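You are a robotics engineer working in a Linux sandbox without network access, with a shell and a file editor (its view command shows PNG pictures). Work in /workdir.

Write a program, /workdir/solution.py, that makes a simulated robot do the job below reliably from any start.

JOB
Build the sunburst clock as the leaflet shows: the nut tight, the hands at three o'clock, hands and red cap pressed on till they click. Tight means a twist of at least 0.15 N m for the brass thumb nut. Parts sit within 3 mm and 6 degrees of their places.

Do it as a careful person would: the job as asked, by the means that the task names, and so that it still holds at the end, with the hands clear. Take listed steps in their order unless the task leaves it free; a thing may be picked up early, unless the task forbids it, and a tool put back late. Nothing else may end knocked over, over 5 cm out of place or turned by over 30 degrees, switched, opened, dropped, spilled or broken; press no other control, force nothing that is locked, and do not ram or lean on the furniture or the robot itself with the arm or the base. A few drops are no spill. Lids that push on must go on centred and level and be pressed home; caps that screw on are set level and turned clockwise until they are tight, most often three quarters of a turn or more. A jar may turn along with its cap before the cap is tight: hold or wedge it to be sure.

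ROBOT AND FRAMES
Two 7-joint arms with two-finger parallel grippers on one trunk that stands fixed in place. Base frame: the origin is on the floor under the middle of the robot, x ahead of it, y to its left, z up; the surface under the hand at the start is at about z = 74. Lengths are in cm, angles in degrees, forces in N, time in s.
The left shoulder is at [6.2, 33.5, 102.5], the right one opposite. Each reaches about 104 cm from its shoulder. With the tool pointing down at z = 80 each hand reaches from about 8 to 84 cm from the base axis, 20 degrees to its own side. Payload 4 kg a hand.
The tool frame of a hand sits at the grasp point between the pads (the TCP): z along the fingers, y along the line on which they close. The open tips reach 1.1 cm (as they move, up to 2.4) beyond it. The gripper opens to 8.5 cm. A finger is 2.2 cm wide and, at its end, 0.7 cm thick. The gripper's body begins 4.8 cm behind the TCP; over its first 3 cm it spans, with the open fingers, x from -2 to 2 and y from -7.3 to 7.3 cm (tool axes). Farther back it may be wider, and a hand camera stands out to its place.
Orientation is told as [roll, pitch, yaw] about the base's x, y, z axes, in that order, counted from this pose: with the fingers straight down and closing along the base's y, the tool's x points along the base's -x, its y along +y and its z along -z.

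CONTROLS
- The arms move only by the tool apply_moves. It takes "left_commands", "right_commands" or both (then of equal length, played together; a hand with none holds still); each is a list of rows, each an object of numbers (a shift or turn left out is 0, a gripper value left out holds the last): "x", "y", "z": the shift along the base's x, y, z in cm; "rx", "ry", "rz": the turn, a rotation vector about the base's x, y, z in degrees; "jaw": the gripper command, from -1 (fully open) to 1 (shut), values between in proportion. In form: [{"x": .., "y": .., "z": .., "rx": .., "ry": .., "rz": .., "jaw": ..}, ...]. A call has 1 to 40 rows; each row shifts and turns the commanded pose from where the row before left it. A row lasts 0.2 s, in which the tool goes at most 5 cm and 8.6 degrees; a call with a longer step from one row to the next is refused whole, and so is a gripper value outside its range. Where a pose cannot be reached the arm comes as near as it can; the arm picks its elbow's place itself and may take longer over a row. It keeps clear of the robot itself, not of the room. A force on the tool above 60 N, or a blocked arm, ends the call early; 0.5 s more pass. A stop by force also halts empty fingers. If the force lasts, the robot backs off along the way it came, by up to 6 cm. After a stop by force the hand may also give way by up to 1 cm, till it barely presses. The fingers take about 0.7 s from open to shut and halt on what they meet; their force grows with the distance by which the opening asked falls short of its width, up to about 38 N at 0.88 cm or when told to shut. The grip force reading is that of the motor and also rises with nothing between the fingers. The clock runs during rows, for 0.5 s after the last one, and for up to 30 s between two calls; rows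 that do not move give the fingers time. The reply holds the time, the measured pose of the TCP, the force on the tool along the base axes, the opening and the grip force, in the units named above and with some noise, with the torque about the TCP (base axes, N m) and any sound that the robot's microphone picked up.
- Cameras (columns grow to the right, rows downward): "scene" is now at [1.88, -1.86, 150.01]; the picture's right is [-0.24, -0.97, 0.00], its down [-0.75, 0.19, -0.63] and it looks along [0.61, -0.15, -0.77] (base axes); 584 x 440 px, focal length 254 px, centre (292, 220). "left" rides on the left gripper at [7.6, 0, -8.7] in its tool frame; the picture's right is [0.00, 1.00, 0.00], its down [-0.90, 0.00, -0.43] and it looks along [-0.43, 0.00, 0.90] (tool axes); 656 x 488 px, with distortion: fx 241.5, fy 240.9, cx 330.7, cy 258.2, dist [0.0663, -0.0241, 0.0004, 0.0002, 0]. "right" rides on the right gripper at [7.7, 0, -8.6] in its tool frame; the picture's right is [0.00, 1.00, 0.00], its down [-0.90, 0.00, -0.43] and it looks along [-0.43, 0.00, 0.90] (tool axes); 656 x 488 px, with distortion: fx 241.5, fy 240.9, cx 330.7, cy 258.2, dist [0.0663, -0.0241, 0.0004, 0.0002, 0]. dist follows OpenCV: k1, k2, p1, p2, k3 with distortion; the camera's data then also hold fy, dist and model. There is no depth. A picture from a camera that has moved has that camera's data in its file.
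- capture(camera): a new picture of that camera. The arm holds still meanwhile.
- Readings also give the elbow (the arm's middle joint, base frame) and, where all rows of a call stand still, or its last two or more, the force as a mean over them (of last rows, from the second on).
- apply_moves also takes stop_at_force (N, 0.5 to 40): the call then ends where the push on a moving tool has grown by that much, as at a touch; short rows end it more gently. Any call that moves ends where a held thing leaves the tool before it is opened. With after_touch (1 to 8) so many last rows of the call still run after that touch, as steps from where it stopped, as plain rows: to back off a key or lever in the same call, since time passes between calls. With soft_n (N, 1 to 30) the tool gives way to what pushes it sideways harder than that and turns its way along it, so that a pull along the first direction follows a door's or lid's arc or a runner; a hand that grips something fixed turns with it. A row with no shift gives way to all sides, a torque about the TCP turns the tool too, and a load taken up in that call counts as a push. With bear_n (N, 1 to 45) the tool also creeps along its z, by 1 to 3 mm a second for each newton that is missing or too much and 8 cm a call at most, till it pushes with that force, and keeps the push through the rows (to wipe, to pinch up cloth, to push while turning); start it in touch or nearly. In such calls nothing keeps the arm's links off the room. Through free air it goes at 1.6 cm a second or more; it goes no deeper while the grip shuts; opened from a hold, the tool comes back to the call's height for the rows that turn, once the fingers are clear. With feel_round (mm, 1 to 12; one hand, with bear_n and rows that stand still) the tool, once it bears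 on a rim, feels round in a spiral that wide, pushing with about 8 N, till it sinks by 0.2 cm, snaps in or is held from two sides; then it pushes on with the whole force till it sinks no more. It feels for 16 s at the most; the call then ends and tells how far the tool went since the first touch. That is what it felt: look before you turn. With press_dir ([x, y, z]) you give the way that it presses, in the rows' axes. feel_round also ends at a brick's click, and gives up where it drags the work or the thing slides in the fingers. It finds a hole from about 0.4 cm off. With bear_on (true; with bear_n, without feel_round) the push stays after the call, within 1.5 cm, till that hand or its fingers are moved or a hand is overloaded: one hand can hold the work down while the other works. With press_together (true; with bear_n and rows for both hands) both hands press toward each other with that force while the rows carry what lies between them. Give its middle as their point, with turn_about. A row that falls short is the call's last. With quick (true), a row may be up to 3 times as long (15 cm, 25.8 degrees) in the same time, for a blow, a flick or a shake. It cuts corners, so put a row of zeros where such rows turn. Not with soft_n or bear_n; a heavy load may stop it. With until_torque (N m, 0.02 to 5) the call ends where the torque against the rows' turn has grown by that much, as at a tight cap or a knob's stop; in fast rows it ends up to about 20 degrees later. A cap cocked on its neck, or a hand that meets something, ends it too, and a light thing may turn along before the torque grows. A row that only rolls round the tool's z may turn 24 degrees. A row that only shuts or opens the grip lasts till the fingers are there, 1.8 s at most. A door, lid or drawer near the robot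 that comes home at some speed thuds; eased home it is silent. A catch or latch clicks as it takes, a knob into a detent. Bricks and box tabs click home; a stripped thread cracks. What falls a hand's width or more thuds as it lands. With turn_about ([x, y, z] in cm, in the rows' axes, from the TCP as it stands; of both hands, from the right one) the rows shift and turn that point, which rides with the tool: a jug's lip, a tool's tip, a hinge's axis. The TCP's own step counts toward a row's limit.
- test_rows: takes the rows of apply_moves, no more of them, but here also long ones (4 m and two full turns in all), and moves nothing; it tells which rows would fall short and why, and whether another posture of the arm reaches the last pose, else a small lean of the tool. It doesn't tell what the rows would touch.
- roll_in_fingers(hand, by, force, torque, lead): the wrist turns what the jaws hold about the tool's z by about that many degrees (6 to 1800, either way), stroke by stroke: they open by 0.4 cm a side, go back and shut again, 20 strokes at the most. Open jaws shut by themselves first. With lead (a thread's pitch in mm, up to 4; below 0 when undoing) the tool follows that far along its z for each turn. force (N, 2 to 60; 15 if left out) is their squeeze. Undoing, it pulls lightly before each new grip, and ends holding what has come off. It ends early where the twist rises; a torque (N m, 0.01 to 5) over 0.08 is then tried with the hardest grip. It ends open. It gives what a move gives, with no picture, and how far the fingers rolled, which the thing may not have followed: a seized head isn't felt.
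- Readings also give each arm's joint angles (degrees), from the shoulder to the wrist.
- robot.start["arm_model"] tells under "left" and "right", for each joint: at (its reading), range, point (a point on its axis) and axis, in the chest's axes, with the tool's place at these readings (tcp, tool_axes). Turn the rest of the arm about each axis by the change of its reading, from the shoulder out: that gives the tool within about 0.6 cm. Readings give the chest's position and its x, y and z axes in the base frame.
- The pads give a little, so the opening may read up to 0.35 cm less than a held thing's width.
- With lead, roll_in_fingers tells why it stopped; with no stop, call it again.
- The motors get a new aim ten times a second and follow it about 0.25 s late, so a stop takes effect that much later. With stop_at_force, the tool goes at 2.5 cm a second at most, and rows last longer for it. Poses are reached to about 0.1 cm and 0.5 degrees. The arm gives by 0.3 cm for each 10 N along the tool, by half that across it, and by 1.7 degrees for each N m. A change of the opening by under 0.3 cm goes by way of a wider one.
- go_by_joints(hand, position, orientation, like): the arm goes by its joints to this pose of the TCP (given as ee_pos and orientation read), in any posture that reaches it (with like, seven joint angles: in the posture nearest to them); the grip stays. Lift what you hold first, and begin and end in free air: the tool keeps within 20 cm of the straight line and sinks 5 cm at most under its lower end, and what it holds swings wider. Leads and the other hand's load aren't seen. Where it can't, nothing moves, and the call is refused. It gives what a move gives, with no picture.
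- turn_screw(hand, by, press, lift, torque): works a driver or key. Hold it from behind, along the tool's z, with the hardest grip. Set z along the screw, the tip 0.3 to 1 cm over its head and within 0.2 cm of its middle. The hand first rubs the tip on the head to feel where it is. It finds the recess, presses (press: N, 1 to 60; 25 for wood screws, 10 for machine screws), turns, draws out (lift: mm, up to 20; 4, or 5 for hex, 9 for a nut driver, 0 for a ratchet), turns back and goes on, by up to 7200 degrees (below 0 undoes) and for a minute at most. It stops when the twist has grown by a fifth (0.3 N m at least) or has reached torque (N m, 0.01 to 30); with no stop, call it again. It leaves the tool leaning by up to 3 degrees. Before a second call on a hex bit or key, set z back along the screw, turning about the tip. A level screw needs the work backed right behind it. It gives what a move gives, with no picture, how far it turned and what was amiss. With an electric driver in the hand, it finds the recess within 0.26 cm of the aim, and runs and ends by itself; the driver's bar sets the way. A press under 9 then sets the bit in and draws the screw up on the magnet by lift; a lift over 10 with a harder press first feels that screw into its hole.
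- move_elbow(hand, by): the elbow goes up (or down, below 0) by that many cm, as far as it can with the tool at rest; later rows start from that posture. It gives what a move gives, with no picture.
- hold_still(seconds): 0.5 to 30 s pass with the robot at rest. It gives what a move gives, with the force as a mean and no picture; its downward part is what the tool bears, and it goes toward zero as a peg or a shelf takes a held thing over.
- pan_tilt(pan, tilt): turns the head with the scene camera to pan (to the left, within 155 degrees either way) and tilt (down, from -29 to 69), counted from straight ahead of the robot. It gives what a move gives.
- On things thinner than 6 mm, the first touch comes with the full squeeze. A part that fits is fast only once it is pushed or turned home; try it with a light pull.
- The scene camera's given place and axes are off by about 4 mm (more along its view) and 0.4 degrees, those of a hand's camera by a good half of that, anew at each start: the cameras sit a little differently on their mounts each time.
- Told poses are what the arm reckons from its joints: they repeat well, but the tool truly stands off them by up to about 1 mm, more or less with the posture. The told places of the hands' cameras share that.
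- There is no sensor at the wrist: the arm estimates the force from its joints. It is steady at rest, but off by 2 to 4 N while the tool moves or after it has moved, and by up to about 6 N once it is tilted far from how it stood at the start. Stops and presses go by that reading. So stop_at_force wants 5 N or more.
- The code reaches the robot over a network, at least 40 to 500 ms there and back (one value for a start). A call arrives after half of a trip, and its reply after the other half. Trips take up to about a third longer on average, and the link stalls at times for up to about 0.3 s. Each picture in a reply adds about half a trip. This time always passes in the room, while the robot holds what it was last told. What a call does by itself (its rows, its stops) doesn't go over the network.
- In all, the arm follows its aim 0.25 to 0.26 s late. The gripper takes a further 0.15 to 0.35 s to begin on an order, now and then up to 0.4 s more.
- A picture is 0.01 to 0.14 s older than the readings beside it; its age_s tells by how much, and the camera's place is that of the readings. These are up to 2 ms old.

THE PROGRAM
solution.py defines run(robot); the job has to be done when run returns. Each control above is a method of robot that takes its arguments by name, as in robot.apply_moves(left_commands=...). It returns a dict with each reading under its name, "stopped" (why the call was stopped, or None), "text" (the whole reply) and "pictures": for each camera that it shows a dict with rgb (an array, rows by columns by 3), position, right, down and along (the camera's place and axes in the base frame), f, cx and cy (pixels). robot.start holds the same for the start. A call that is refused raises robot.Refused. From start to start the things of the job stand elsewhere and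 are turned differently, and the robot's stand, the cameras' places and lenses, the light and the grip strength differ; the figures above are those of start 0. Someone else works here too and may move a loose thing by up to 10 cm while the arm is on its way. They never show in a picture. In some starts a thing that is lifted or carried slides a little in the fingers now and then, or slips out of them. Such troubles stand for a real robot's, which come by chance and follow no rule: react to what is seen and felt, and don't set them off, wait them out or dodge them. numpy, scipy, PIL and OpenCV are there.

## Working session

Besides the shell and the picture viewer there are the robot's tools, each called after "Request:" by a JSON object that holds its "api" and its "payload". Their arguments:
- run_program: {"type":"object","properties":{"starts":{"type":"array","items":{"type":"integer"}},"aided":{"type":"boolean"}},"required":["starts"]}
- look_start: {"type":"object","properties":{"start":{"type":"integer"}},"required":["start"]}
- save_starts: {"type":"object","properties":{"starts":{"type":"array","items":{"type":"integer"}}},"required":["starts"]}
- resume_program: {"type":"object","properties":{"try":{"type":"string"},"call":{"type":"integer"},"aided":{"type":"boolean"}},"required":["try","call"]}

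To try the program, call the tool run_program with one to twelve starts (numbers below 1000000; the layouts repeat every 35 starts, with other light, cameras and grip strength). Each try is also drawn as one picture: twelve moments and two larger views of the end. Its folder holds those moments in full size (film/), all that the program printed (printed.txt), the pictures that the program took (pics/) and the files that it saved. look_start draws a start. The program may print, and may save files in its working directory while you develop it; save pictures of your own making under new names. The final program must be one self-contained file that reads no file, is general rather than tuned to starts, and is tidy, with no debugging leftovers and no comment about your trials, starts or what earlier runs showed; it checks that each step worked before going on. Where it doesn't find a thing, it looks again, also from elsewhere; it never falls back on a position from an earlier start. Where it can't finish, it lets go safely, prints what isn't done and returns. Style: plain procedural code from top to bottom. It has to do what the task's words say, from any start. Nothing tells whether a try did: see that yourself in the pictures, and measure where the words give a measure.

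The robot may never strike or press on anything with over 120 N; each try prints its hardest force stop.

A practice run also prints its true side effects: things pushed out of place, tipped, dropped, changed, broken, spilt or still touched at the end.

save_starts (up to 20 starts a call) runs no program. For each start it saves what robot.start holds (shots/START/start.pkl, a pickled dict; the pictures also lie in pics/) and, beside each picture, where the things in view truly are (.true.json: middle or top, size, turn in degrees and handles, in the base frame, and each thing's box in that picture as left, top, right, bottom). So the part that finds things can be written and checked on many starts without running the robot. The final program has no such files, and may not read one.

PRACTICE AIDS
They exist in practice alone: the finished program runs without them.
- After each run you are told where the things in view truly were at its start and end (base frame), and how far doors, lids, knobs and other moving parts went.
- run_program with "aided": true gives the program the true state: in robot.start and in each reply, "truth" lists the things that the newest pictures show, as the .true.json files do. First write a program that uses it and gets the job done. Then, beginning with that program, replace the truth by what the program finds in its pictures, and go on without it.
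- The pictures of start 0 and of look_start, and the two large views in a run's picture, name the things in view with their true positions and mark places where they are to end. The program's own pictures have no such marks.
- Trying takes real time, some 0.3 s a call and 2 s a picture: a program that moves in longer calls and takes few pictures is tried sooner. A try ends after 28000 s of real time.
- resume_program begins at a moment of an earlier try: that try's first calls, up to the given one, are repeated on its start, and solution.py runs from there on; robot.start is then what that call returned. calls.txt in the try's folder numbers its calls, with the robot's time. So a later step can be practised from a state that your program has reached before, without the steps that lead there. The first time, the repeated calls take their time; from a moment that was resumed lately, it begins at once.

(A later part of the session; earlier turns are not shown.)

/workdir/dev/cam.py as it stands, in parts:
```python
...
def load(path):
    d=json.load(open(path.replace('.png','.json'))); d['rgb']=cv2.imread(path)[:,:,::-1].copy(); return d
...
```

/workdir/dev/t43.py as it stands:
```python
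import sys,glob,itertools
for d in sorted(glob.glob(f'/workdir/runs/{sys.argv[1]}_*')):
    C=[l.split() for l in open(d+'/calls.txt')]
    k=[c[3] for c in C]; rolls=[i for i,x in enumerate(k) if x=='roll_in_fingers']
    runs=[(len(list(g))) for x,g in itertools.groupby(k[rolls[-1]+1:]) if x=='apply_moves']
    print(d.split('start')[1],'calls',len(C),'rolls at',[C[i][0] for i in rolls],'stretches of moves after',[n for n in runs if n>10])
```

Request:
{"api": "run_program", "payload": {"starts": [73034,73035,73036,73037,73038,73039,73040,73041,73042,73043,73044]}}

```text
start 73034: the program ran to its end; ended at 816 s after 314 calls; force stops 0; side effects: none; picture: runs/068_start73034/film.png
truly, at the start (base frame, cm): gold sunburst middle [98.7, 5.1, 75.7], turned -134.0 degrees; marble clock face middle [65.5, -29.5, 75.7], turned -77.0 degrees; purple spacer ring middle [45.1, -35.9, 75.2], turned 22.0 degrees; brass thumb nut middle [43.8, -50.4, 74.4], turned -161.0 degrees; short hour hand middle [48.6, -16.8, 75.2], turned -9.0 degrees; long minute hand middle [49.3, -25.8, 75.2], turned -164.0 degrees; red shaft cap middle [46.7, -30.9, 75.4], turned 133.0 degrees; blue project board middle [71.1, -14.5, 75.0], turned -135.0 degrees; clock movement middle [72.5, -15.9, 78.3], turned -135.0 degrees
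truly, at the end (base frame, cm): gold sunburst middle [72.5, -15.9, 77.3], turned -136.0 degrees; marble clock face middle [72.5, -15.9, 77.8], turned -136.0 degrees; purple spacer ring middle [72.5, -15.9, 77.8], turned 19.0 degrees; brass thumb nut middle [72.5, -15.9, 78.7], turned 174.0 degrees; short hour hand middle [71.5, -16.9, 79.8], turned -136.0 degrees; long minute hand middle [74.1, -17.5, 80.7], turned -135.0 degrees; red shaft cap middle [72.5, -15.9, 81.7], turned 132.0 degrees; clock movement middle [72.5, -15.9, 78.3], turned -135.0 degrees; blue project board middle [71.1, -14.5, 75.0], turned -135.0 degrees; clock leaflet middle [100.0, -28.0, 87.3], turned -140.0 degrees

start 73035: the program ran to its end; ended at 825 s after 288 calls; force stops 0; side effects: none; picture: runs/068_start73035/film.png
truly, at the start (base frame, cm): gold sunburst middle [60.9, 76.2, 75.7], turned -57.0 degrees; marble clock face middle [83.4, 10.7, 75.5], turned -95.0 degrees; purple spacer ring middle [50.3, 9.4, 75.2], turned -173.0 degrees; brass thumb nut middle [63.4, 5.9, 75.2], turned 162.0 degrees; short hour hand middle [51.5, 28.1, 75.2], turned 47.0 degrees; long minute hand middle [57.8, 19.5, 75.2], turned -90.0 degrees; red shaft cap middle [58.8, 4.7, 75.4], turned -69.0 degrees; clock movement middle [67.5, 45.0, 78.3], turned -90.0 degrees; blue project board middle [65.5, 45.0, 75.0], turned -90.0 degrees
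truly, at the end (base frame, cm): gold sunburst middle [67.5, 45.0, 77.3], turned -93.0 degrees; marble clock face middle [67.6, 45.0, 77.8], turned -94.0 degrees; purple spacer ring middle [67.5, 45.0, 77.8], turned -176.0 degrees; brass thumb nut middle [67.5, 45.0, 78.7], turned 142.0 degrees; short hour hand middle [67.5, 43.6, 79.8], turned -92.0 degrees; long minute hand middle [69.8, 44.9, 80.7], turned -92.0 degrees; red shaft cap middle [67.5, 45.0, 81.7], turned -71.0 degrees; blue project board middle [65.5, 45.0, 75.0], turned -90.0 degrees; clock leaflet middle [98.1, 47.6, 87.3], turned -85.0 degrees

start 73036: the program ran to its end; ended at 922 s after 346 calls; force stops 0; side effects: none; picture: runs/068_start73036/film.png
truly, at the start (base frame, cm): gold sunburst middle [62.7, 61.0, 75.7], turned 59.0 degrees; marble clock face middle [68.8, 23.4, 75.7], turned -139.0 degrees; purple spacer ring middle [54.6, -2.8, 74.9], turned 113.0 degrees; brass thumb nut middle [70.4, -3.0, 74.9], turned -50.0 degrees; short hour hand middle [55.7, 16.9, 75.2], turned 90.0 degrees; long minute hand middle [51.0, 13.2, 75.2], turned 37.0 degrees; red shaft cap middle [51.5, 3.5, 75.4], turned 43.0 degrees; clock movement middle [62.5, 40.0, 78.3], turned -90.0 degrees; blue project board middle [60.5, 40.0, 75.0], turned -90.0 degrees
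truly, at the end (base frame, cm): gold sunburst middle [62.6, 39.9, 77.3], turned -92.0 degrees; marble clock face middle [62.6, 39.9, 77.8], turned -92.0 degrees; purple spacer ring middle [62.5, 39.9, 77.8], turned 107.0 degrees; brass thumb nut middle [62.5, 40.0, 78.7], turned -70.0 degrees; short hour hand middle [62.5, 38.6, 79.8], turned -92.0 degrees; long minute hand middle [64.8, 39.9, 80.7], turned -91.0 degrees; red shaft cap middle [62.5, 40.0, 81.7], turned 41.0 degrees; blue project board middle [60.5, 40.0, 75.0], turned -90.0 degrees; clock leaflet middle [89.8, 34.3, 87.3], turned -91.0 degrees

start 73037: the program ran to its end; ended at 735 s after 277 calls; force stops 0; side effects: none; picture: runs/068_start73037/film.png
truly, at the start (base frame, cm): gold sunburst middle [94.5, 7.9, 75.7], turned -42.0 degrees; marble clock face middle [57.6, -32.4, 75.7], turned -125.0 degrees; purple spacer ring middle [55.1, -47.9, 75.2], turned 54.0 degrees; brass thumb nut middle [49.6, -43.4, 75.2], turned 12.0 degrees; short hour hand middle [49.2, -15.9, 75.2], turned 48.0 degrees; long minute hand middle [47.8, -26.1, 75.2], turned 121.0 degrees; red shaft cap middle [39.4, -33.2, 75.4], turned -45.0 degrees
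truly, at the end (base frame, cm): gold sunburst middle [72.4, -15.9, 77.3], turned -135.0 degrees; marble clock face middle [72.5, -15.9, 77.8], turned -136.0 degrees; purple spacer ring middle [72.5, -15.9, 77.8], turned 52.0 degrees; brass thumb nut middle [72.5, -15.9, 78.7], turned -13.0 degrees; short hour hand middle [71.5, -16.9, 79.8], turned -136.0 degrees; long minute hand middle [74.0, -17.5, 80.7], turned -136.0 degrees; red shaft cap middle [72.5, -15.9, 81.7], turned -46.0 degrees; clock movement middle [72.5, -15.9, 78.3], turned -135.0 degrees; blue project board middle [71.1, -14.5, 75.0], turned -135.0 degrees; clock leaflet middle [94.5, -33.5, 87.3], turned -138.0 degrees

start 73038: the program ran to its end; ended at 841 s after 358 calls; force stops 0; side effects: none; picture: runs/068_start73038/film.png
truly, at the start (base frame, cm): gold sunburst middle [74.8, 67.8, 75.7], turned -99.0 degrees; marble clock face middle [77.2, 31.4, 75.7], turned 8.0 degrees; purple spacer ring middle [65.6, 37.2, 75.2], turned 72.0 degrees; brass thumb nut middle [67.9, 12.0, 75.2], turned -125.0 degrees; short hour hand middle [65.5, 26.8, 75.2], turned 142.0 degrees; long minute hand middle [54.5, 19.8, 75.2], turned 179.0 degrees; red shaft cap middle [61.1, 4.0, 75.4], turned 24.0 degrees; blue project board middle [70.5, 45.0, 75.0], turned -90.0 degrees; clock movement middle [72.5, 45.0, 78.3], turned -90.0 degrees
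truly, at the end (base frame, cm): gold sunburst middle [72.5, 45.0, 77.3], turned -89.0 degrees; marble clock face middle [72.5, 45.0, 77.8], turned -89.0 degrees; purple spacer ring middle [72.5, 45.0, 77.8], turned 69.0 degrees; brass thumb nut middle [72.5, 45.0, 78.7], turned -142.0 degrees; short hour hand middle [72.5, 43.6, 79.8], turned -89.0 degrees; long minute hand middle [74.8, 45.0, 80.7], turned -89.0 degrees; red shaft cap middle [72.5, 45.0, 81.7], turned 30.0 degrees; blue project board middle [70.5, 45.0, 75.0], turned -90.0 degrees; clock leaflet middle [101.3, 51.9, 87.3], turned -88.0 degrees

start 73039: the program ran to its end; ended at 867 s after 368 calls; force stops 0; side effects: none; picture: runs/068_start73039/film.png
truly, at the start (base frame, cm): gold sunburst middle [85.5, 0.1, 75.7], turned -144.0 degrees; marble clock face middle [65.5, -28.3, 75.7], turned 133.0 degrees; purple spacer ring middle [36.5, -42.5, 74.4], turned -172.0 degrees; brass thumb nut middle [48.6, -37.4, 75.2], turned -90.0 degrees; short hour hand middle [59.0, -13.6, 75.2], turned -125.0 degrees; long minute hand middle [47.8, -27.8, 75.2], turned -91.0 degrees; red shaft cap middle [39.0, -25.2, 75.4], turned 149.0 degrees; clock leaflet middle [87.9, -42.7, 87.3], turned -133.0 degrees; clock movement middle [72.5, -15.9, 78.3], turned -135.0 degrees
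truly, at the end (base frame, cm): gold sunburst middle [72.5, -15.9, 77.3], turned -137.0 degrees; marble clock face middle [72.5, -15.8, 77.8], turned -137.0 degrees; purple spacer ring middle [72.5, -15.9, 77.8], turned 139.0 degrees; brass thumb nut middle [72.5, -15.9, 78.7], turned -112.0 degrees; short hour hand middle [71.5, -16.9, 79.8], turned -137.0 degrees; long minute hand middle [74.0, -17.6, 80.7], turned -136.0 degrees; red shaft cap middle [72.5, -15.9, 81.7], turned 147.0 degrees; clock movement middle [72.5, -15.9, 78.3], turned -135.0 degrees; blue project board middle [71.1, -14.5, 75.0], turned -135.0 degrees; clock leaflet middle [87.9, -42.7, 87.3], turned -133.0 degrees

start 73040: the program ran to its end; ended at 767 s after 294 calls; force stops 0; side effects: none; picture: runs/068_start73040/film.png
truly, at the start (base frame, cm): gold sunburst middle [66.0, 56.4, 75.7], turned 4.0 degrees; marble clock face middle [70.5, 14.5, 75.7], turned 79.0 degrees; purple spacer ring middle [73.6, -2.5, 75.0], turned -46.0 degrees; brass thumb nut middle [55.6, -0.8, 75.2], turned -125.0 degrees; short hour hand middle [50.8, 23.3, 75.2], turned 5.0 degrees; long minute hand middle [54.4, 14.5, 75.2], turned -149.0 degrees; red shaft cap middle [50.9, 2.5, 75.4], turned 19.0 degrees; clock movement middle [62.5, 40.0, 78.3], turned -90.0 degrees; blue project board middle [60.5, 40.0, 75.0], turned -90.0 degrees
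truly, at the end (base frame, cm): gold sunburst middle [62.5, 40.0, 77.3], turned -92.0 degrees; marble clock face middle [62.5, 40.0, 77.8], turned -92.0 degrees; purple spacer ring middle [62.5, 40.0, 77.8], turned -44.0 degrees; brass thumb nut middle [62.5, 40.0, 78.7], turned -149.0 degrees; short hour hand middle [62.5, 38.6, 79.8], turned -91.0 degrees; long minute hand middle [64.8, 40.0, 80.7], turned -91.0 degrees; red shaft cap middle [62.5, 40.0, 81.7], turned 41.0 degrees; blue project board middle [60.5, 40.0, 75.0], turned -90.0 degrees; clock leaflet middle [91.4, 50.4, 87.3], turned -87.0 degrees

start 73041: the program ran to its end; ended at 750 s after 312 calls; force stops 0; side effects: none; picture: runs/068_start73041/film.png
truly, at the start (base frame, cm): gold sunburst middle [66.9, 70.1, 75.7], turned 57.0 degrees; marble clock face middle [71.5, 36.2, 75.7], turned 13.0 degrees; purple spacer ring middle [75.7, 21.2, 75.2], turned 127.0 degrees; brass thumb nut middle [64.0, 22.9, 75.2], turned -141.0 degrees; short hour hand middle [50.2, 37.3, 75.2], turned -112.0 degrees; long minute hand middle [51.0, 26.6, 75.2], turned 149.0 degrees; red shaft cap middle [53.6, 9.9, 75.4], turned -145.0 degrees; blue project board middle [65.5, 50.0, 75.0], turned -90.0 degrees; clock movement middle [67.5, 50.0, 78.3], turned -90.0 degrees
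truly, at the end (base frame, cm): gold sunburst middle [67.5, 50.0, 77.3], turned -91.0 degrees; marble clock face middle [67.5, 50.0, 77.8], turned -91.0 degrees; purple spacer ring middle [67.6, 50.0, 77.8], turned 124.0 degrees; brass thumb nut middle [67.5, 50.0, 78.7], turned -158.0 degrees; short hour hand middle [67.5, 48.6, 79.8], turned -91.0 degrees; long minute hand middle [69.8, 49.9, 80.7], turned -91.0 degrees; red shaft cap middle [67.5, 50.0, 81.7], turned -126.0 degrees; blue project board middle [65.5, 50.0, 75.0], turned -90.0 degrees; clock leaflet middle [96.1, 52.0, 87.3], turned -85.0 degrees

start 73042: the program ran to its end; ended at 778 s after 297 calls; force stops 0; side effects: none; picture: runs/068_start73042/film.png
truly, at the start (base frame, cm): gold sunburst middle [62.3, 71.6, 75.7], turned 137.0 degrees; marble clock face middle [72.4, 38.2, 75.7], turned -167.0 degrees; purple spacer ring middle [81.6, 24.8, 75.2], turned 85.0 degrees; brass thumb nut middle [63.1, 15.8, 75.2], turned 44.0 degrees; short hour hand middle [49.8, 38.2, 75.2], turned -55.0 degrees; long minute hand middle [57.1, 28.1, 75.2], turned -179.0 degrees; red shaft cap middle [52.6, 16.8, 75.4], turned -65.0 degrees; blue project board middle [65.5, 50.0, 75.0], turned -90.0 degrees; clock movement middle [67.5, 50.0, 78.3], turned -90.0 degrees
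truly, at the end (base frame, cm): gold sunburst middle [67.6, 49.9, 77.3], turned -91.0 degrees; marble clock face middle [67.6, 49.9, 77.8], turned -91.0 degrees; purple spacer ring middle [67.6, 50.0, 77.8], turned 77.0 degrees; brass thumb nut middle [67.5, 50.0, 78.7], turned 17.0 degrees; short hour hand middle [67.5, 48.6, 79.8], turned -90.0 degrees; long minute hand middle [69.8, 50.0, 80.7], turned -90.0 degrees; red shaft cap middle [67.5, 50.0, 81.7], turned -66.0 degrees; blue project board middle [65.5, 50.0, 75.0], turned -90.0 degrees; clock leaflet middle [97.0, 55.4, 87.3], turned -89.0 degrees

start 73043: the program ran to its end; ended at 922 s after 368 calls; force stops 0; side effects: none; picture: runs/068_start73043/film.png
truly, at the start (base frame, cm): gold sunburst middle [60.4, 69.1, 75.7], turned 18.0 degrees; marble clock face middle [68.8, 26.5, 75.7], turned 108.0 degrees; purple spacer ring middle [64.7, -4.5, 74.4], turned -105.0 degrees; brass thumb nut middle [71.4, 8.2, 75.2], turned 173.0 degrees; short hour hand middle [54.2, 26.2, 75.2], turned -27.0 degrees; long minute hand middle [46.3, 10.9, 75.2], turned 45.0 degrees; red shaft cap middle [56.6, 3.6, 75.4], turned 138.0 degrees; clock movement middle [62.5, 40.0, 78.3], turned -90.0 degrees; blue project board middle [60.5, 40.0, 75.0], turned -90.0 degrees
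truly, at the end (base frame, cm): gold sunburst middle [62.5, 40.0, 77.3], turned -91.0 degrees; marble clock face middle [62.5, 40.0, 77.8], turned -91.0 degrees; purple spacer ring middle [62.5, 40.0, 77.8], turned -139.0 degrees; brass thumb nut middle [62.5, 40.0, 78.7], turned 140.0 degrees; short hour hand middle [62.5, 38.6, 79.8], turned -90.0 degrees; long minute hand middle [64.8, 40.0, 80.7], turned -91.0 degrees; red shaft cap middle [62.5, 40.0, 81.7], turned 137.0 degrees; blue project board middle [60.5, 40.0, 75.0], turned -90.0 degrees; clock leaflet middle [92.7, 37.8, 87.3], turned -98.0 degrees

start 73044: the program ran to its end; ended at 824 s after 326 calls; force stops 0; side effects: none; picture: runs/068_start73044/film.png
truly, at the start (base frame, cm): gold sunburst middle [82.0, 2.6, 75.7], turned -58.0 degrees; marble clock face middle [60.8, -34.7, 75.7], turned -120.0 degrees; purple spacer ring middle [58.8, -49.9, 75.2], turned 86.0 degrees; brass thumb nut middle [44.2, -35.7, 75.2], turned -155.0 degrees; short hour hand middle [53.5, -21.5, 75.2], turned -135.0 degrees; long minute hand middle [49.4, -19.2, 75.2], turned -28.0 degrees; red shaft cap middle [48.3, -26.0, 75.4], turned 53.0 degrees; blue project board middle [71.1, -14.5, 75.0], turned -135.0 degrees; clock movement middle [72.5, -15.9, 78.3], turned -135.0 degrees
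truly, at the end (base frame, cm): gold sunburst middle [72.5, -16.0, 77.3], turned -137.0 degrees; marble clock face middle [72.5, -16.0, 77.8], turned -137.0 degrees; purple spacer ring middle [72.4, -16.0, 77.8], turned 81.0 degrees; brass thumb nut middle [72.5, -16.0, 78.7], turned -178.0 degrees; short hour hand middle [71.5, -16.9, 79.8], turned -137.0 degrees; long minute hand middle [74.0, -17.6, 80.7], turned -136.0 degrees; red shaft cap middle [72.5, -16.0, 81.7], turned 52.0 degrees; clock movement middle [72.5, -16.0, 78.3], turned -135.0 degrees; blue project board middle [71.1, -14.5, 75.0], turned -135.0 degrees; clock leaflet middle [95.2, -35.8, 87.3], turned -124.0 degrees
```

```bash
cd /workdir; for d in runs/068_*; do echo "$d $(wc -c < $d/printed.txt)"; done; cat runs/068_*/printed.txt; python3 dev/t43.py 068; ls runs/068_start73035; ls runs/067_start73024 runs/067_start73033; cmp solution.py dev/final_066.py && echo same
```

```text
runs/068_start73034 0
runs/068_start73035 0
runs/068_start73036 0
runs/068_start73037 0
runs/068_start73038 0
runs/068_start73039 0
runs/068_start73040 0
runs/068_start73041 0
runs/068_start73042 0
runs/068_start73043 0
runs/068_start73044 0
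73034 calls 314 rolls at ['174', '176', '178', '180'] stretches of moves after [35]
73035 calls 288 rolls at ['156', '158', '160', '162'] stretches of moves after [29]
73036 calls 346 rolls at ['209', '211', '213', '215'] stretches of moves after [32]
73037 calls 277 rolls at ['138', '140', '142', '144'] stretches of moves after [35]
73038 calls 358 rolls at ['165', '167', '169', '171'] stretches of moves after [89]
73039 calls 368 rolls at ['176', '178', '180', '182'] stretches of moves after [89]
73040 calls 294 rolls at ['168', '170', '172', '174'] stretches of moves after [23]
73041 calls 312 rolls at ['159', '161', '163', '165'] stretches of moves after [50]
73042 calls 297 rolls at ['159', '161', '163', '165'] stretches of moves after [35]
73043 calls 368 rolls at ['192', '194', '196', '198'] stretches of moves after [71]
73044 calls 326 rolls at ['141', '143', '145', '147'] stretches of moves after [80]
calls.txt
film
film.png
pics
printed.txt
solution.py
runs/067_start73024:
calls.txt
film
film.png
pics
printed.txt
solution.py

runs/067_start73033:
calls.txt
film
film.png
pics
printed.txt
solution.py
same
```

View /workdir/runs/068_start73035/film.png

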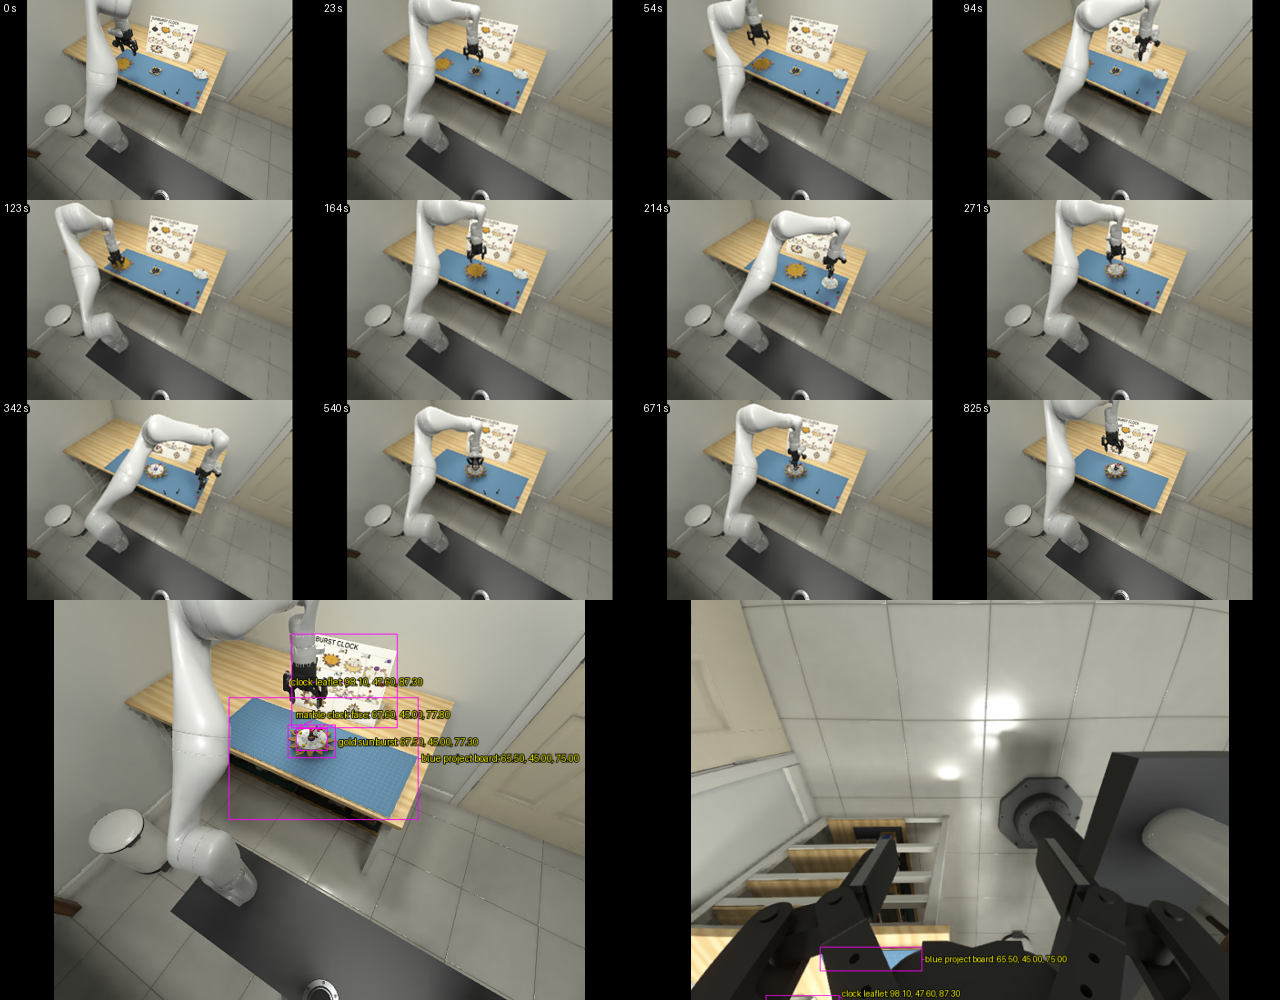

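```bash
cd /workdir && sed -n 1,12p runs/067_start73030/calls.txt | cut -c1-220; echo ...; cat runs/06[678]_*/calls.txt | sed -E 's/[0-9.]+//g' | cut -c1-100 | sort | uniq -c | sort -rn | head -30; cat dev/t49.py; cat dev/t43.py; cat dev/mk.sh; cat dev/lg.sh
```

```text
1 4.1 s go_by_joints
2 15.0 s go_by_joints
3 16.1 s pan_tilt
4 16.2 s capture
5 18.2 s apply_moves
6 21.4 s apply_moves
7 21.5 s capture
8 22.8 s apply_moves
9 27.4 s apply_moves
10 27.5 s capture
11 28.8 s apply_moves
12 33.6 s apply_moves
...
   8665   s apply_moves
   2788   s capture
    139   s roll_in_fingers
     70   s go_by_joints
     35   s pan_tilt
from lib import *
import sys
run=sys.argv[1]; cs=[int(a) for a in sys.argv[2:]]
calls=[l.split() for l in open(f'/workdir/runs/{run}/calls.txt')]; caps=[int(c[0]) for c in calls if c[3]=='capture']
files=sorted([f[:-5] for f in glob.glob(f'/workdir/runs/{run}/pics/*.json') if not f.endswith('.true.json') and '/000_' not in f],key=lambda f:int(f.split('/')[-1].split('_')[0])); m=dict(zip(caps,files))
sheet([label(cv2.resize(cv2.imread(m[c]+'.png')[::-1,::-1,::-1],(420,312)),str(c)) for c in cs],3)
for c in cs: print(c,np.round(json.load(open(m[c]+'.json'))['position'],1))
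import sys,glob,itertools
for d in sorted(glob.glob(f'/workdir/runs/{sys.argv[1]}_*')):
    C=[l.split() for l in open(d+'/calls.txt')]
    k=[c[3] for c in C]; rolls=[i for i,x in enumerate(k) if x=='roll_in_fingers']
    runs=[(len(list(g))) for x,g in itertools.groupby(k[rolls[-1]+1:]) if x=='apply_moves']
    print(d.split('start')[1],'calls',len(C),'rolls at',[C[i][0] for i in rolls],'stretches of moves after',[n for n in runs if n>10])
#!/bin/bash
cd /workdir/dev
if [ "$1" = final ]; then cat src/[a-y]_*.py > ../solution.py; else cat src/[a-z]_*.py > ../solution.py; fi
python3 -m py_compile ../solution.py && wc -l ../solution.py; rm -rf ../__pycache__
#!/bin/bash
# lg.sh run from to [grep -v pattern]
awk -v a=$2 -v b=$3 '$1>=a && $1<=b' /workdir/runs/$1/log.txt | sed -E 's/ +/ /g; s/\[ /[/g; s/ \]/]/g; s/ d \[[^]]*\]//; s/ drift \[[^]]*\]//; s/the commanded pose.*//; s/ -> / /; s/ \((left|right) hand\)//; s/ None//g; s/ yaw / y/; s/ tilt / t/' | cut -d' ' -f1- | cut -c1-200
```

```bash
cd /workdir && sed -n 1,140p solution.py
```

```text
"""Build the sunburst clock in the leaflet's order.

Lengths are in cm, angles in degrees. A pose is a 4x4 matrix in the robot's base frame.
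The frame of a part sits under its hole, with z up and y towards twelve o'clock.
The grid printed on the project board serves to locate the hand cameras exactly.
"""
from contextlib import suppress
from itertools import product
from types import SimpleNamespace

import cv2
import numpy as np
from scipy import ndimage
from scipy.optimize import least_squares
from scipy.spatial.transform import Rotation

# What is known of the robot and the table:
#   hand, main: the arm in use and the one that does most of the work; reply, heard: its readings and sounds
#   aim: the pose each arm holds to; lens, mount: its camera as told and that camera's correction
#   bias, drift: how far its readings are off in all, and as last seen
#   board, where: poses of the board and the parts; done: the parts mounted so far
#   load, hold: the part in the fingers and its pose in the tool's frame
#   failed: grasps that did not work; troubles: mishaps in the present step
S = SimpleNamespace()


class Trouble(Exception):
    """A step did not work out."""


# ---------------------------------------------------------------- poses

UP = np.array([0.0, 0.0, 1.0])
DOWN = np.diag([-1.0, 1.0, -1.0])  # the tool's axes with the fingers straight down


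def wrap(angle, middle=0.0):
    return (angle - middle + 180) % 360 - 180 + middle


def unit(v):
    return v / np.maximum(np.linalg.norm(v, axis=-1, keepdims=True), 1e-9)


def ramp(value, low, high):
    return np.clip((value - low) / (high - low), 0, 1)


def turn(vector):
    return Rotation.from_rotvec(vector, degrees=True).as_matrix()


def turn_of(axes):
    return Rotation.from_matrix(axes).as_rotvec(degrees=True)


def pose(axes, place):
    T = np.zeros(np.shape(axes)[:-2] + (4, 4))
    T[..., :3, :3], T[..., :3, 3], T[..., 3, 3] = axes, place, 1
    return T


def level_pose(x, y, z, yaw=0.0):
    return pose(turn([0, 0, yaw]), [x, y, z])


def raised(T, height):
    return level_pose(0, 0, height) @ T


def nudged(T, step, pivot):
    """T turned by step[3:] about the pivot, then shifted by step[:3]."""
    R = turn(step[3:])
    return pose(R, pivot - R @ pivot + step[:3]) @ T


def inverse(T):
    return np.linalg.inv(T)


def apply(T, points):
    return np.asarray(points, float) @ T[:3, :3].T + T[:3, 3]


def yaw_of(T):
    return np.degrees(np.arctan2(T[..., 1, 0] - T[..., 0, 1], T[..., 0, 0] + T[..., 1, 1]))


def tilt_of(T):
    return np.degrees(np.arccos(np.clip(T[2, 2], -1, 1)))


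def apart(A, B):
    """Level distance between two poses."""
    return np.linalg.norm(A[:2, 3] - B[:2, 3])


# ---------------------------------------------------------------- the kit

TABLE_TOP = 74.0
BOARD_TOP = 74.8
BOARD_HALF = np.array([42.0, 16.5])
BOARD_HUE = np.array([0.73, 1.0, 1.21])  # red, green and blue of the board in white light
GRID = np.array([0.9973, 0.9945])  # the lines lie two such units apart
CRADLE = level_pose(0, 2, 0)  # in the frame of the board, whose y points to the leaflet
SPINDLE = 6.95  # height of the shaft's tip over the board
PIN = 2.1  # the locating pin stands this far from the shaft, towards twelve
PITCH = 0.125  # of the thread
THREAD = 0.75  # the nut meets the thread this far above its seat
TIGHT = 0.15  # N m
QUARTERS = np.array([[0, 1], [1, 0], [0, -1], [-1, 0]])


def circle(radius, z, x=0.0, y=0.0):
    a = np.radians(np.arange(0, 360, 10))
    return np.c_[x + radius * np.cos(a), y + radius * np.sin(a), np.full(len(a), z)]


def drum(radius, bottom, top, x=0.0, y=0.0):
    return np.r_[circle(radius, bottom, x, y), circle(radius, top, x, y)]


def rays():
    """The sunburst's outline, and bumps that cover its twelve rays."""
    t = np.linspace(0, 1, 7)
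    rim, bumps = [], []
    for i in range(12):
        R = turn([0, 0, 30 * i])
        along, half = 6.24 + t * (3.54 if i % 3 else 4.93), 1.44 * (1 - t ** 2.2)
        rim.append(np.c_[np.r_[along, along[-2:0:-1]], np.r_[-half, half[-2:0:-1]], np.full(12, 0.5)] @ R.T)
        bumps += [(*along[k] * R[:2, 0], max(half[k], 0.1), 0.5) for k in (3, 5, 6)]
    return np.vstack(rim), bumps


def kit_part(title, colour, radius, height, seat, hole, **more):
    """A round part; the other parts add to this.

    shapes: (kind, colour, points) that outline it; marks: (colour, weight, points) that tell
    how it is turned; bumps: (x, y, radius, top) of what stands in the fingers' way;
    handles: where the fingers take it, and width: how wide it is there.
```

```bash
cd /workdir && cat dev/src/f_job.py
```

```text
# ---------------------------------------------------------------- handling the parts

def holding(name):
    return abs(reading("grip_width") - PARTS[name].width) < 0.35 and reading("gripper_force") > 5


def take_hold(name, grasp):
    """Shut the fingers on the part, after a last look from just above it."""
    part = PARTS[name]
    S.failed.append(S.where[name] @ grasp)
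    travel(raised(S.where[name] @ grasp, 3), opening_for(name))
    T, score = refine(name, [look()], S.where[name], LYING)
    if score < 0.35 or apart(T, S.where[name]) > 0.6:
        raise Trouble(f"the {part.title} is no longer where it was")
    S.where[name] = T
    if move(T @ grasp, 0.5, stop_at_force=10) and (tool() - T @ grasp)[2, 3] > 0.3:
        raise Trouble(f"the fingers met something on their way to the {part.title}")
    set_fingers(0)
    if not holding(name):
        raise Trouble(f"the fingers missed the {part.title}")
    S.failed.pop()
    S.load, S.hold = name, inverse(tool()) @ T
    S.hold[1, 3] -= min(apply(S.hold, part.handles), key=np.linalg.norm)[1]


def draw_clear():
    """Draw a load that lies under the sunburst's rays out from there."""
    room = room_from_sunburst(S.load, load_pose())
    if "sunburst" in S.done and room < 0.3 and load_pose()[2, 3] < BOARD_TOP + 0.8:
        way_out = (0.5 - room) * away_from_clock(load_pose())
        move(level_pose(*way_out[:2], 0.15) @ aimed(), 0.3, stop_at_force=10)


def check_load():
    """See how the load sits in the fingers."""
    part, view = PARTS[S.load], look()
    spread = (0.5, 0.5, 0.5, 5, 5, 5) if part.plate else (0.3, 0.3, 0.03, 0.01, 0.01, 10)
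    handle = apply(view.tool, min(apply(S.hold, part.handles), key=np.linalg.norm))
    T, score = refine_turned(S.load, [view], view.tool @ S.hold, handle, spread)
    slid, slid_score = refine(S.load, [view], T, (0.4, 0.4, 0.4, 0.01, 0.01, 10))
    if slid_score > score + 0.15 and abs(slid[2, 3] - T[2, 3]) < 0.8:
        T, score = slid, slid_score
    if not holding(S.load) or score < 0.25:
        raise Trouble(f"the {part.title} is not in the fingers as it should be")
    S.hold = inverse(view.tool) @ T


def line_up(target):
    """Correct the tool's pose till the load is seen at the target."""
    for _ in range(3):
        check_load()
        miss = inverse(target) @ aimed() @ S.hold
        if move(target @ inverse(S.hold), 0.5, 2, stop_at_force=12):
            raise Trouble(f"the {PARTS[S.load].title} cannot be lined up")
        if np.linalg.norm(miss[:2, 3]) < 0.15 and np.linalg.norm(turn_of(miss[:3, :3])) < 1.5:
            return


def lower(target, force):
    """Lower the load to the target, or till it bears with this force. Tells how far above it is."""
    move(target @ inverse(S.hold), 0.25, 2, stop_at_force=force)
    return load_pose()[2, 3] - target[2, 3]


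def let_go():
    """Open the fingers a little and draw the hand up."""
    if S.load:
        S.where[S.load], S.load = load_pose(), None
    set_fingers(min(reading("grip_width") + 1.3, OPEN))
    move(raised(aimed(), 3))


def set_down(place):
    travel(raised(place, 1) @ inverse(S.hold))
    check_load()
    lower(place, 6)
    let_go()


def thread_on(name, seat):
    """Bring the load over the shaft and down along it."""
    part = PARTS[name]
    if not on_shaft(load_pose()):
        above = raised(seat, SPINDLE + 0.5 - part.seat)
        travel(above @ inverse(S.hold))
        line_up(above)
    if part.marks:
        nearly = raised(seat, 3.3 - part.seat if part.plate else 0.7)
        if lower(nearly, 8) < 0.3:
            line_up(nearly)
    end = raised(seat, THREAD * (name == "nut"))
    lower(raised(end, 0 if part.plate else -1.2), 8)
    for _ in range(0 if part.plate else 2):
        if load_pose()[2, 3] > end[2, 3] + 0.35:
            send([{}] * 3, bear_n=4, feel_round=4)
            lower(raised(end, -1.2), 8)
    if load_pose()[2, 3] > end[2, 3] + 0.45:
        raise Trouble(f"the {part.title} does not go down the shaft")


def has_clicked():
    """Whether the part being mounted has snapped in since it last popped off."""
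    return any(sound in S.heard.split("pop")[-1] for sound in ("snap", "click"))


def press_home(name):
    """Press the load on till it clicks and let it go. If it is not fast then, press on its top."""
    if not has_clicked():
        move(raised(aimed(), -1.8), 0.1, stop_at_force=16)
    let_go()
    if not has_clicked():
        top = raised(seat_of(name), PARTS[name].height + tip_length(0.9))[:3, 3]
        onto = pose(aimed()[:3, :3], top)
        set_fingers(0.9)
        move(raised(onto, 2))
        move(raised(onto, -1.2), 0.15, stop_at_force=16)
        move(raised(onto, 3))
    if not has_clicked():
        raise Trouble(f"the {PARTS[name].title} did not click")


def twist_nut():
    """Turn the nut a little with the hardest grip and tell the twist that it then stands.

    The arm's estimate wanders while it moves, so the twist is the estimate's drop as the fingers open.
    """
    set_fingers(0)
    if not holding("nut"):
        raise Trouble("the fingers missed the thumb nut")
    move(aimed() @ level_pose(0, 0, 0, 4), 1, 2)
    loaded = reading("moment")[2]
    set_fingers(PARTS["nut"].width + 0.8)
    return loaded - reading("moment")[2]


def tighten():
    """Run the nut down its thread, then go on in short strokes till it has often stood well over TIGHT.

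    The wrist starts from the middle of its range, so that it is free to turn clockwise.
    The fingers drive the nut only where they meet its flats, so some strokes do little;
    a weak grip goes through all the strokes and has to reach TIGHT in two of them.
    """
    nut = PARTS["nut"]
    rolls = 6 if load_pose()[2, 3] > seat_of("nut")[2, 3] + THREAD / 2 else 0
    S.where["nut"], S.load = seat_of("nut"), None
    ready = raised(pose(DOWN, seat_of("nut")[:3, 3]), 0.4 + tip_length(nut.width))
    ready = ready @ level_pose(0, 0, 0, 160 - posture(S.hand, ready)[1])
    set_fingers(nut.width + 1.2)
    move(ready, 1, 8)
    for _ in range(rolls):
        if note(S.robot.roll_in_fingers(hand=S.hand, by=720, force=15, torque=0.2, lead=10 * PITCH), True):
            break
        move(ready, 1, 8)
    S.aim[S.hand] = told_tool()
    move(raised(ready, -0.15), 1, 8)
    twists = []
    while len(twists) < 28 and sum(twist > TIGHT + 0.07 for twist in twists) < 4:
        twists.append(twist_nut())
    if sorted(twists)[-2] < TIGHT:
        raise Trouble("the thumb nut does not get tight")


def look_at_clock(name):
    """Two views of the place of this part."""
    span, views = PARTS[name].span, []
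    for roll in (225, 135):
        go_to_see(seat_of(name)[:3, 3], roll, [0.9 + 0.2 * span, 0, 8.4 + 0.4 * span])
        views.append(look())
    return views


def is_seated(name, views, least=0.25, askew=3.6):
    """Whether the part sits in its place. On the shaft, it also tells where the shaft now stands."""
    seat = seat_of(name)
    T, score = refine_turned(name, views, seat, seat[:3, 3], FREE if PARTS[name].plate else SLIDING)
    if score < least or apart(T, seat) > 0.45:
        return False
    S.where[name] = T
    S.where["movement"][:2, 3] = T[:2, 3]
    level = name == "nut" or abs(T[2, 3] - seat[2, 3]) < 0.25  # that the nut is down is told by its twist
    return level and np.linalg.norm(turn_of(seat[:3, :3].T @ T[:3, :3])) < askew


def follow_face():
    """Tightening drags the face round a little; let the hands' places go half the way with it."""
    seat = seat_of("face")
    T, score = refine_turned("face", look_at_clock("face"), seat, seat[:3, 3], SLIDING)
    if score < 0.4:
        return False
    S.where["movement"] = S.where["movement"] @ level_pose(0, 0, 0, yaw_of(inverse(seat) @ T) / 2)
    return True


def recover(trouble):
    """Put down what is still held and draw the open hand up; straighten out an arm that got stuck."""
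    if S.load and (not on_shaft(load_pose()) or load_pose()[2, 3] > BOARD_TOP + SPINDLE - 0.5):
        S.where[S.load] = load_pose()
        goals = [raised(T, 1) @ inverse(S.hold) for _, T in free_places(S.load)]
        for goal in [T for T in goals if np.isfinite(effort(S.hand, S.load, T[None], 3)[0])][:1]:
            with suppress(Trouble):
                travel(goal)
    if S.load:
        with suppress(Trouble):
            lower(raised(load_pose(), TABLE_TOP - load_pose()[2, 3]), 6)
    let_go()
    if str(trouble) == OUT_OF_REACH:
        move(raised(aimed(), 8), 3)
        move(pose(aimed()[:3, :3], rest_pose(S.hand)[:3, 3]), 3)
        unfold()


def bring(name, to_clock):
    """One go at moving the part: to its seat if it can be, else to a handier place."""
    inspect(name)
    if tilt_of(S.where[name]) > 60 and not PARTS[name].marks:
        hand, grasp, goal = plan_righting(name)
    elif to_clock or room_from_sunburst(name, S.where[name]) < 1.3:
        hand, grasp, goal = plan(name, to_clock)
    else:
        return True
    use(hand)
    take_hold(name, grasp)
    draw_clear()
    check_load()
    if not on_shaft(goal):
        set_down(goal)
        return False
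    thread_on(name, goal)
    if name == "nut":
        tighten()
    if PARTS[name].clicks:
        press_home(name)
    else:
        let_go()
    return is_seated(name, look_at_clock(name))


def persist(step, *arguments):
    """Repeat a step till it has worked, or give it up."""
    reason, S.troubles = "it does not come out right", 0
    for _ in range(12):
        try:
            if step(*arguments):
                return
        except (Trouble, S.robot.Refused) as trouble:
            reason, S.troubles = trouble, S.troubles + 1
            recover(trouble)
    raise Trouble(reason)


def run(robot):
    """Find the kit, clear the room that the sunburst needs, mount the parts in order and check the clock."""
    vars(S).update(robot=robot, reply=robot.start, where={}, done=[], failed=[], troubles=0, load=None,
                   heard="", aim={}, lens={}, mount={}, bias={}, drift={})
    for S.hand in SIDE:
        S.lens[S.hand] = inverse(told_tool()) @ make_view(robot.start["pictures"][S.hand]).camera
        S.bias[S.hand] = S.drift[S.hand] = np.eye(4)
        S.aim[S.hand] = told_tool()
    try:
        for S.hand in SIDE:
            unfold()
        persist(find_movement)
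        true_axes = S.where["movement"][:3, :3].copy()
        persist(survey, ORDER)
        for name in ORDER:
            if name not in S.where or room_from_sunburst(name, S.where[name]) < 2:
                persist(bring, name, False)
        for name in ORDER:
            S.heard = ""
            persist(bring, name, True)
            S.done.append(name)
            if name == "nut":
                persist(follow_face)
        S.where["movement"][:3, :3] = true_axes
        views = look_at_clock("minute")
        for name in ("sunburst", "face", "hour", "minute"):
            if not is_seated(name, views, 0.2, 6):
                S.done.remove(name)
        if S.done != ORDER:
            raise Trouble("it has not stayed in its place")
    except (Trouble, robot.Refused) as trouble:
        print(f"Not done: {', '.join(PARTS[name].title for name in ORDER if name not in S.done)}; {trouble}.")
    if "movement" in S.where:
        with suppress(Trouble, robot.Refused):
            go_to_see(seat_of("cap")[:3, 3], 180, [4, 0, 16])
```

```bash
cd /workdir/dev && ls ../runs/068_start73043/pics | head; cat ../runs/068_start73043/pics/$(ls ../runs/068_start73043/pics | grep json | sed -n 12p); echo; cat > t50.py <<'E'
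import sys,glob,json,numpy as np
def shots(d):
    calls=[l.split() for l in open(d+'/calls.txt')]; caps=[(int(c[0]),float(c[1])) for c in calls if c[3]=='capture']
    files=sorted([f for f in glob.glob(d+'/pics/*.json') if not f.endswith('.true.json') and '/000_' not in f],key=lambda f:int(f.split('/')[-1].split('_')[0]))
    out=[]
    for (c,t),f in zip(caps,files):
        j=json.load(open(f))
        if 'scene' in f: continue
        r,dn,al=[np.array(j[k]) for k in ('right','down','along')]
        x=-0.90*dn-0.43*al; z=-0.43*dn+0.90*al
        x/=np.linalg.norm(x); z/=np.linalg.norm(z)
        out.append((c,t,np.array(j['position'])-7.65*x+8.65*z,z,r,f))
    return out,len(caps),len(files)
for pat in sys.argv[1:]:
  for d in sorted(glob.glob(f'/workdir/runs/{pat}*')):
    P,a,b=shots(d)
    cen=(P[-1][2][:2]+P[-2][2][:2])/2
    ev=[]
    for i in range(len(P)-2):
        A,B,C=P[i],P[i+1],P[i+2]
        dz=A[2][2]-B[2][2]
        if 2.4<dz<3.5 and np.linalg.norm(A[2][:2]-B[2][:2])<1.2 and A[4]@B[4]>0.97 and B[0]-A[0]>=3 and B[2][2]<79:
            rise=C[2][2]-B[2][2]
            ev.append(f"{B[0]}:{rise:.1f}/{C[0]-B[0]}")
    print(d.split('start')[1],a==b,len(ev),' '.join(ev))
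E
python3 t50.py 066 067 068
```

```text
000_left.json
000_left.png
000_right.json
000_right.png
000_scene.json
000_scene.png
005_scene.json
005_scene.png
009_left.json
009_left.png
{"position": [53.62, 15.14, 105.55], "right": [0.7344, -0.6788, 0.0022], "down": [-0.6127, -0.6614, 0.4326], "along": [-0.2922, -0.319, -0.9015], "f": 241.5, "cx": 330.7, "cy": 258.2, "fy": 240.9, "dist": [0.0663, -0.0241, 0.0004, 0.0002, 0], "model": "radial", "age_s": 0.042}
73010 True 11 45:12.1/6 60:7.5/2 87:13.5/6 102:7.5/2 129:7.5/2 153:10.1/6 168:10.5/6 183:7.4/2 307:7.4/2 334:7.4/2 361:7.5/2
73011 True 9 34:1.0/2 57:7.5/2 84:7.4/2 111:7.5/2 137:7.5/2 249:7.4/2 276:7.5/2 303:1.9/2 320:7.5/2
73012 True 11 34:1.0/2 57:1.1/2 90:1.1/2 108:7.6/2 135:7.3/2 162:7.5/2 186:7.5/2 291:7.4/2 318:7.4/2 347:1.1/2 364:7.5/2
73013 True 9 43:19.6/6 58:7.5/2 85:7.4/2 116:1.0/2 133:7.5/2 161:7.5/2 287:7.5/3 317:7.5/2 346:7.5/2
73014 True 9 34:0.9/2 67:1.1/2 85:7.5/2 112:7.4/2 139:7.5/2 163:7.5/2 287:7.4/2 314:7.4/2 341:7.5/2
73015 True 7 34:7.5/2 61:7.4/2 90:7.5/2 114:7.4/2 238:7.4/3 266:7.5/2 293:7.5/2
73016 True 9 34:1.0/2 51:7.4/2 78:7.4/2 105:1.3/2 122:7.5/2 150:7.5/2 211:7.5/2 238:7.4/2 267:7.5/2
73017 True 8 34:1.0/2 57:7.5/3 87:7.5/2 114:7.6/2 138:7.5/2 199:7.5/3 227:7.5/2 254:7.6/2
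73018 True 8 45:1.0/2 62:7.4/2 89:7.4/2 127:7.4/2 151:7.4/2 275:7.4/3 303:7.5/2 330:7.5/2
73019 True 8 45:1.0/2 62:7.6/2 89:7.3/2 127:7.5/2 151:7.4/2 206:7.4/2 233:7.5/2 260:7.5/2
73020 True 7 45:7.5/2 72:7.4/2 99:7.6/2 123:7.5/2 193:7.4/2 220:7.5/2 247:7.6/2
73021 True 9 34:1.0/2 63:7.5/2 90:0.9/2 107:7.4/3 135:7.4/2 161:7.5/2 285:7.4/3 313:7.4/2 340:7.5/2
73022 True 10 34:1.0/2 63:1.0/2 97:1.0/2 114:7.5/2 143:7.4/2 194:7.4/2 218:7.4/2 297:7.5/2 326:7.5/2 353:7.5/2
73023 True 8 45:7.6/2 72:7.4/2 99:7.4/2 123:7.4/2 202:7.4/2 229:7.3/2 256:1.0/2 273:7.5/2
73024 True 8 40:7.5/2 67:7.4/2 94:7.4/2 118:12.0/6 133:7.5/2 206:7.5/3 234:7.4/2 261:7.4/2
73025 True 9 34:1.1/2 68:7.5/3 96:7.4/2 123:7.4/2 149:12.1/6 164:7.5/2 249:7.5/3 279:7.5/2 306:7.5/2
73026 True 8 34:0.9/2 57:7.5/2 84:7.4/2 111:7.5/2 135:7.5/2 259:7.5/2 286:7.4/2 315:7.4/2
73027 True 8 43:7.5/2 72:7.4/2 101:0.9/2 118:7.4/2 142:7.4/2 266:7.5/2 293:7.4/2 320:7.5/2
73028 True 10 51:1.0/2 68:7.5/2 95:7.4/2 124:1.3/2 141:7.5/2 165:7.4/2 220:7.5/3 259:7.4/3 290:9.3/6 305:7.5/2
73029 True 8 34:1.0/2 57:7.5/3 96:7.4/2 123:8.3/2 147:7.5/2 269:7.5/2 296:7.5/2 323:8.2/2
73030 True 9 34:0.9/2 57:7.5/2 84:7.4/2 111:7.5/2 135:8.0/6 260:7.4/2 348:7.5/3 376:7.4/2 403:7.5/2
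73031 True 11 34:1.0/2 68:1.0/2 85:7.5/2 116:7.4/2 145:1.5/2 162:10.8/6 177:7.5/2 203:7.6/2 269:7.4/3 297:7.4/2 326:7.5/2
73032 True 9 43:0.9/2 66:7.5/2 93:7.4/2 120:1.8/2 137:7.5/2 163:7.5/2 287:7.5/2 314:7.5/2 341:7.5/2
73033 True 12 34:1.0/2 68:1.1/2 85:7.5/2 114:7.4/2 143:9.3/6 158:7.4/2 184:12.5/6 199:7.5/2 323:7.5/2 350:7.5/2 377:1.1/2 394:7.5/2
73034 True 9 34:0.9/2 67:7.6/2 95:13.6/6 110:7.3/2 137:7.5/2 167:8.2/2 237:7.4/2 266:7.5/2 293:7.5/2
73035 True 8 52:7.4/2 79:0.6/2 96:7.4/2 123:7.4/2 149:7.4/2 213:7.5/2 240:7.5/2 267:7.5/2
73036 True 10 54:1.0/2 77:7.5/2 104:7.3/2 131:1.3/2 148:7.5/2 184:1.6/2 202:7.5/2 269:7.5/3 297:7.5/2 326:7.4/2
73037 True 7 51:7.5/2 80:7.4/2 107:7.5/2 131:7.5/2 201:7.5/3 229:7.4/2 256:7.6/2
73038 True 9 34:0.9/2 57:1.0/2 80:7.6/2 107:7.3/2 134:7.5/2 158:7.4/2 282:7.5/3 310:7.5/2 337:7.5/2
73039 True 9 34:0.9/2 57:1.0/2 91:7.5/2 118:7.3/2 145:8.3/2 169:7.5/2 293:7.5/2 320:7.5/2 347:7.5/2
73040 True 8 43:7.5/2 70:7.4/3 108:1.4/2 137:7.5/2 161:7.5/2 219:7.5/2 246:7.4/2 273:7.4/2
73041 True 9 34:1.0/2 57:13.3/6 72:7.4/2 101:7.3/2 128:7.4/2 152:7.4/2 237:7.6/2 264:7.5/2 291:7.4/2
73042 True 9 34:1.0/2 57:7.4/2 84:7.4/2 111:1.0/2 128:7.5/2 152:7.4/2 222:7.5/2 249:7.5/2 276:7.5/2
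73043 True 10 43:1.0/2 77:7.6/2 104:7.4/2 131:8.3/2 155:8.9/6 170:7.9/6 185:7.5/2 291:7.5/2 320:7.4/2 347:7.4/2
73044 True 7 56:7.6/2 83:7.4/2 110:7.4/2 134:7.4/2 249:7.4/2 276:7.4/2 305:7.5/2
```

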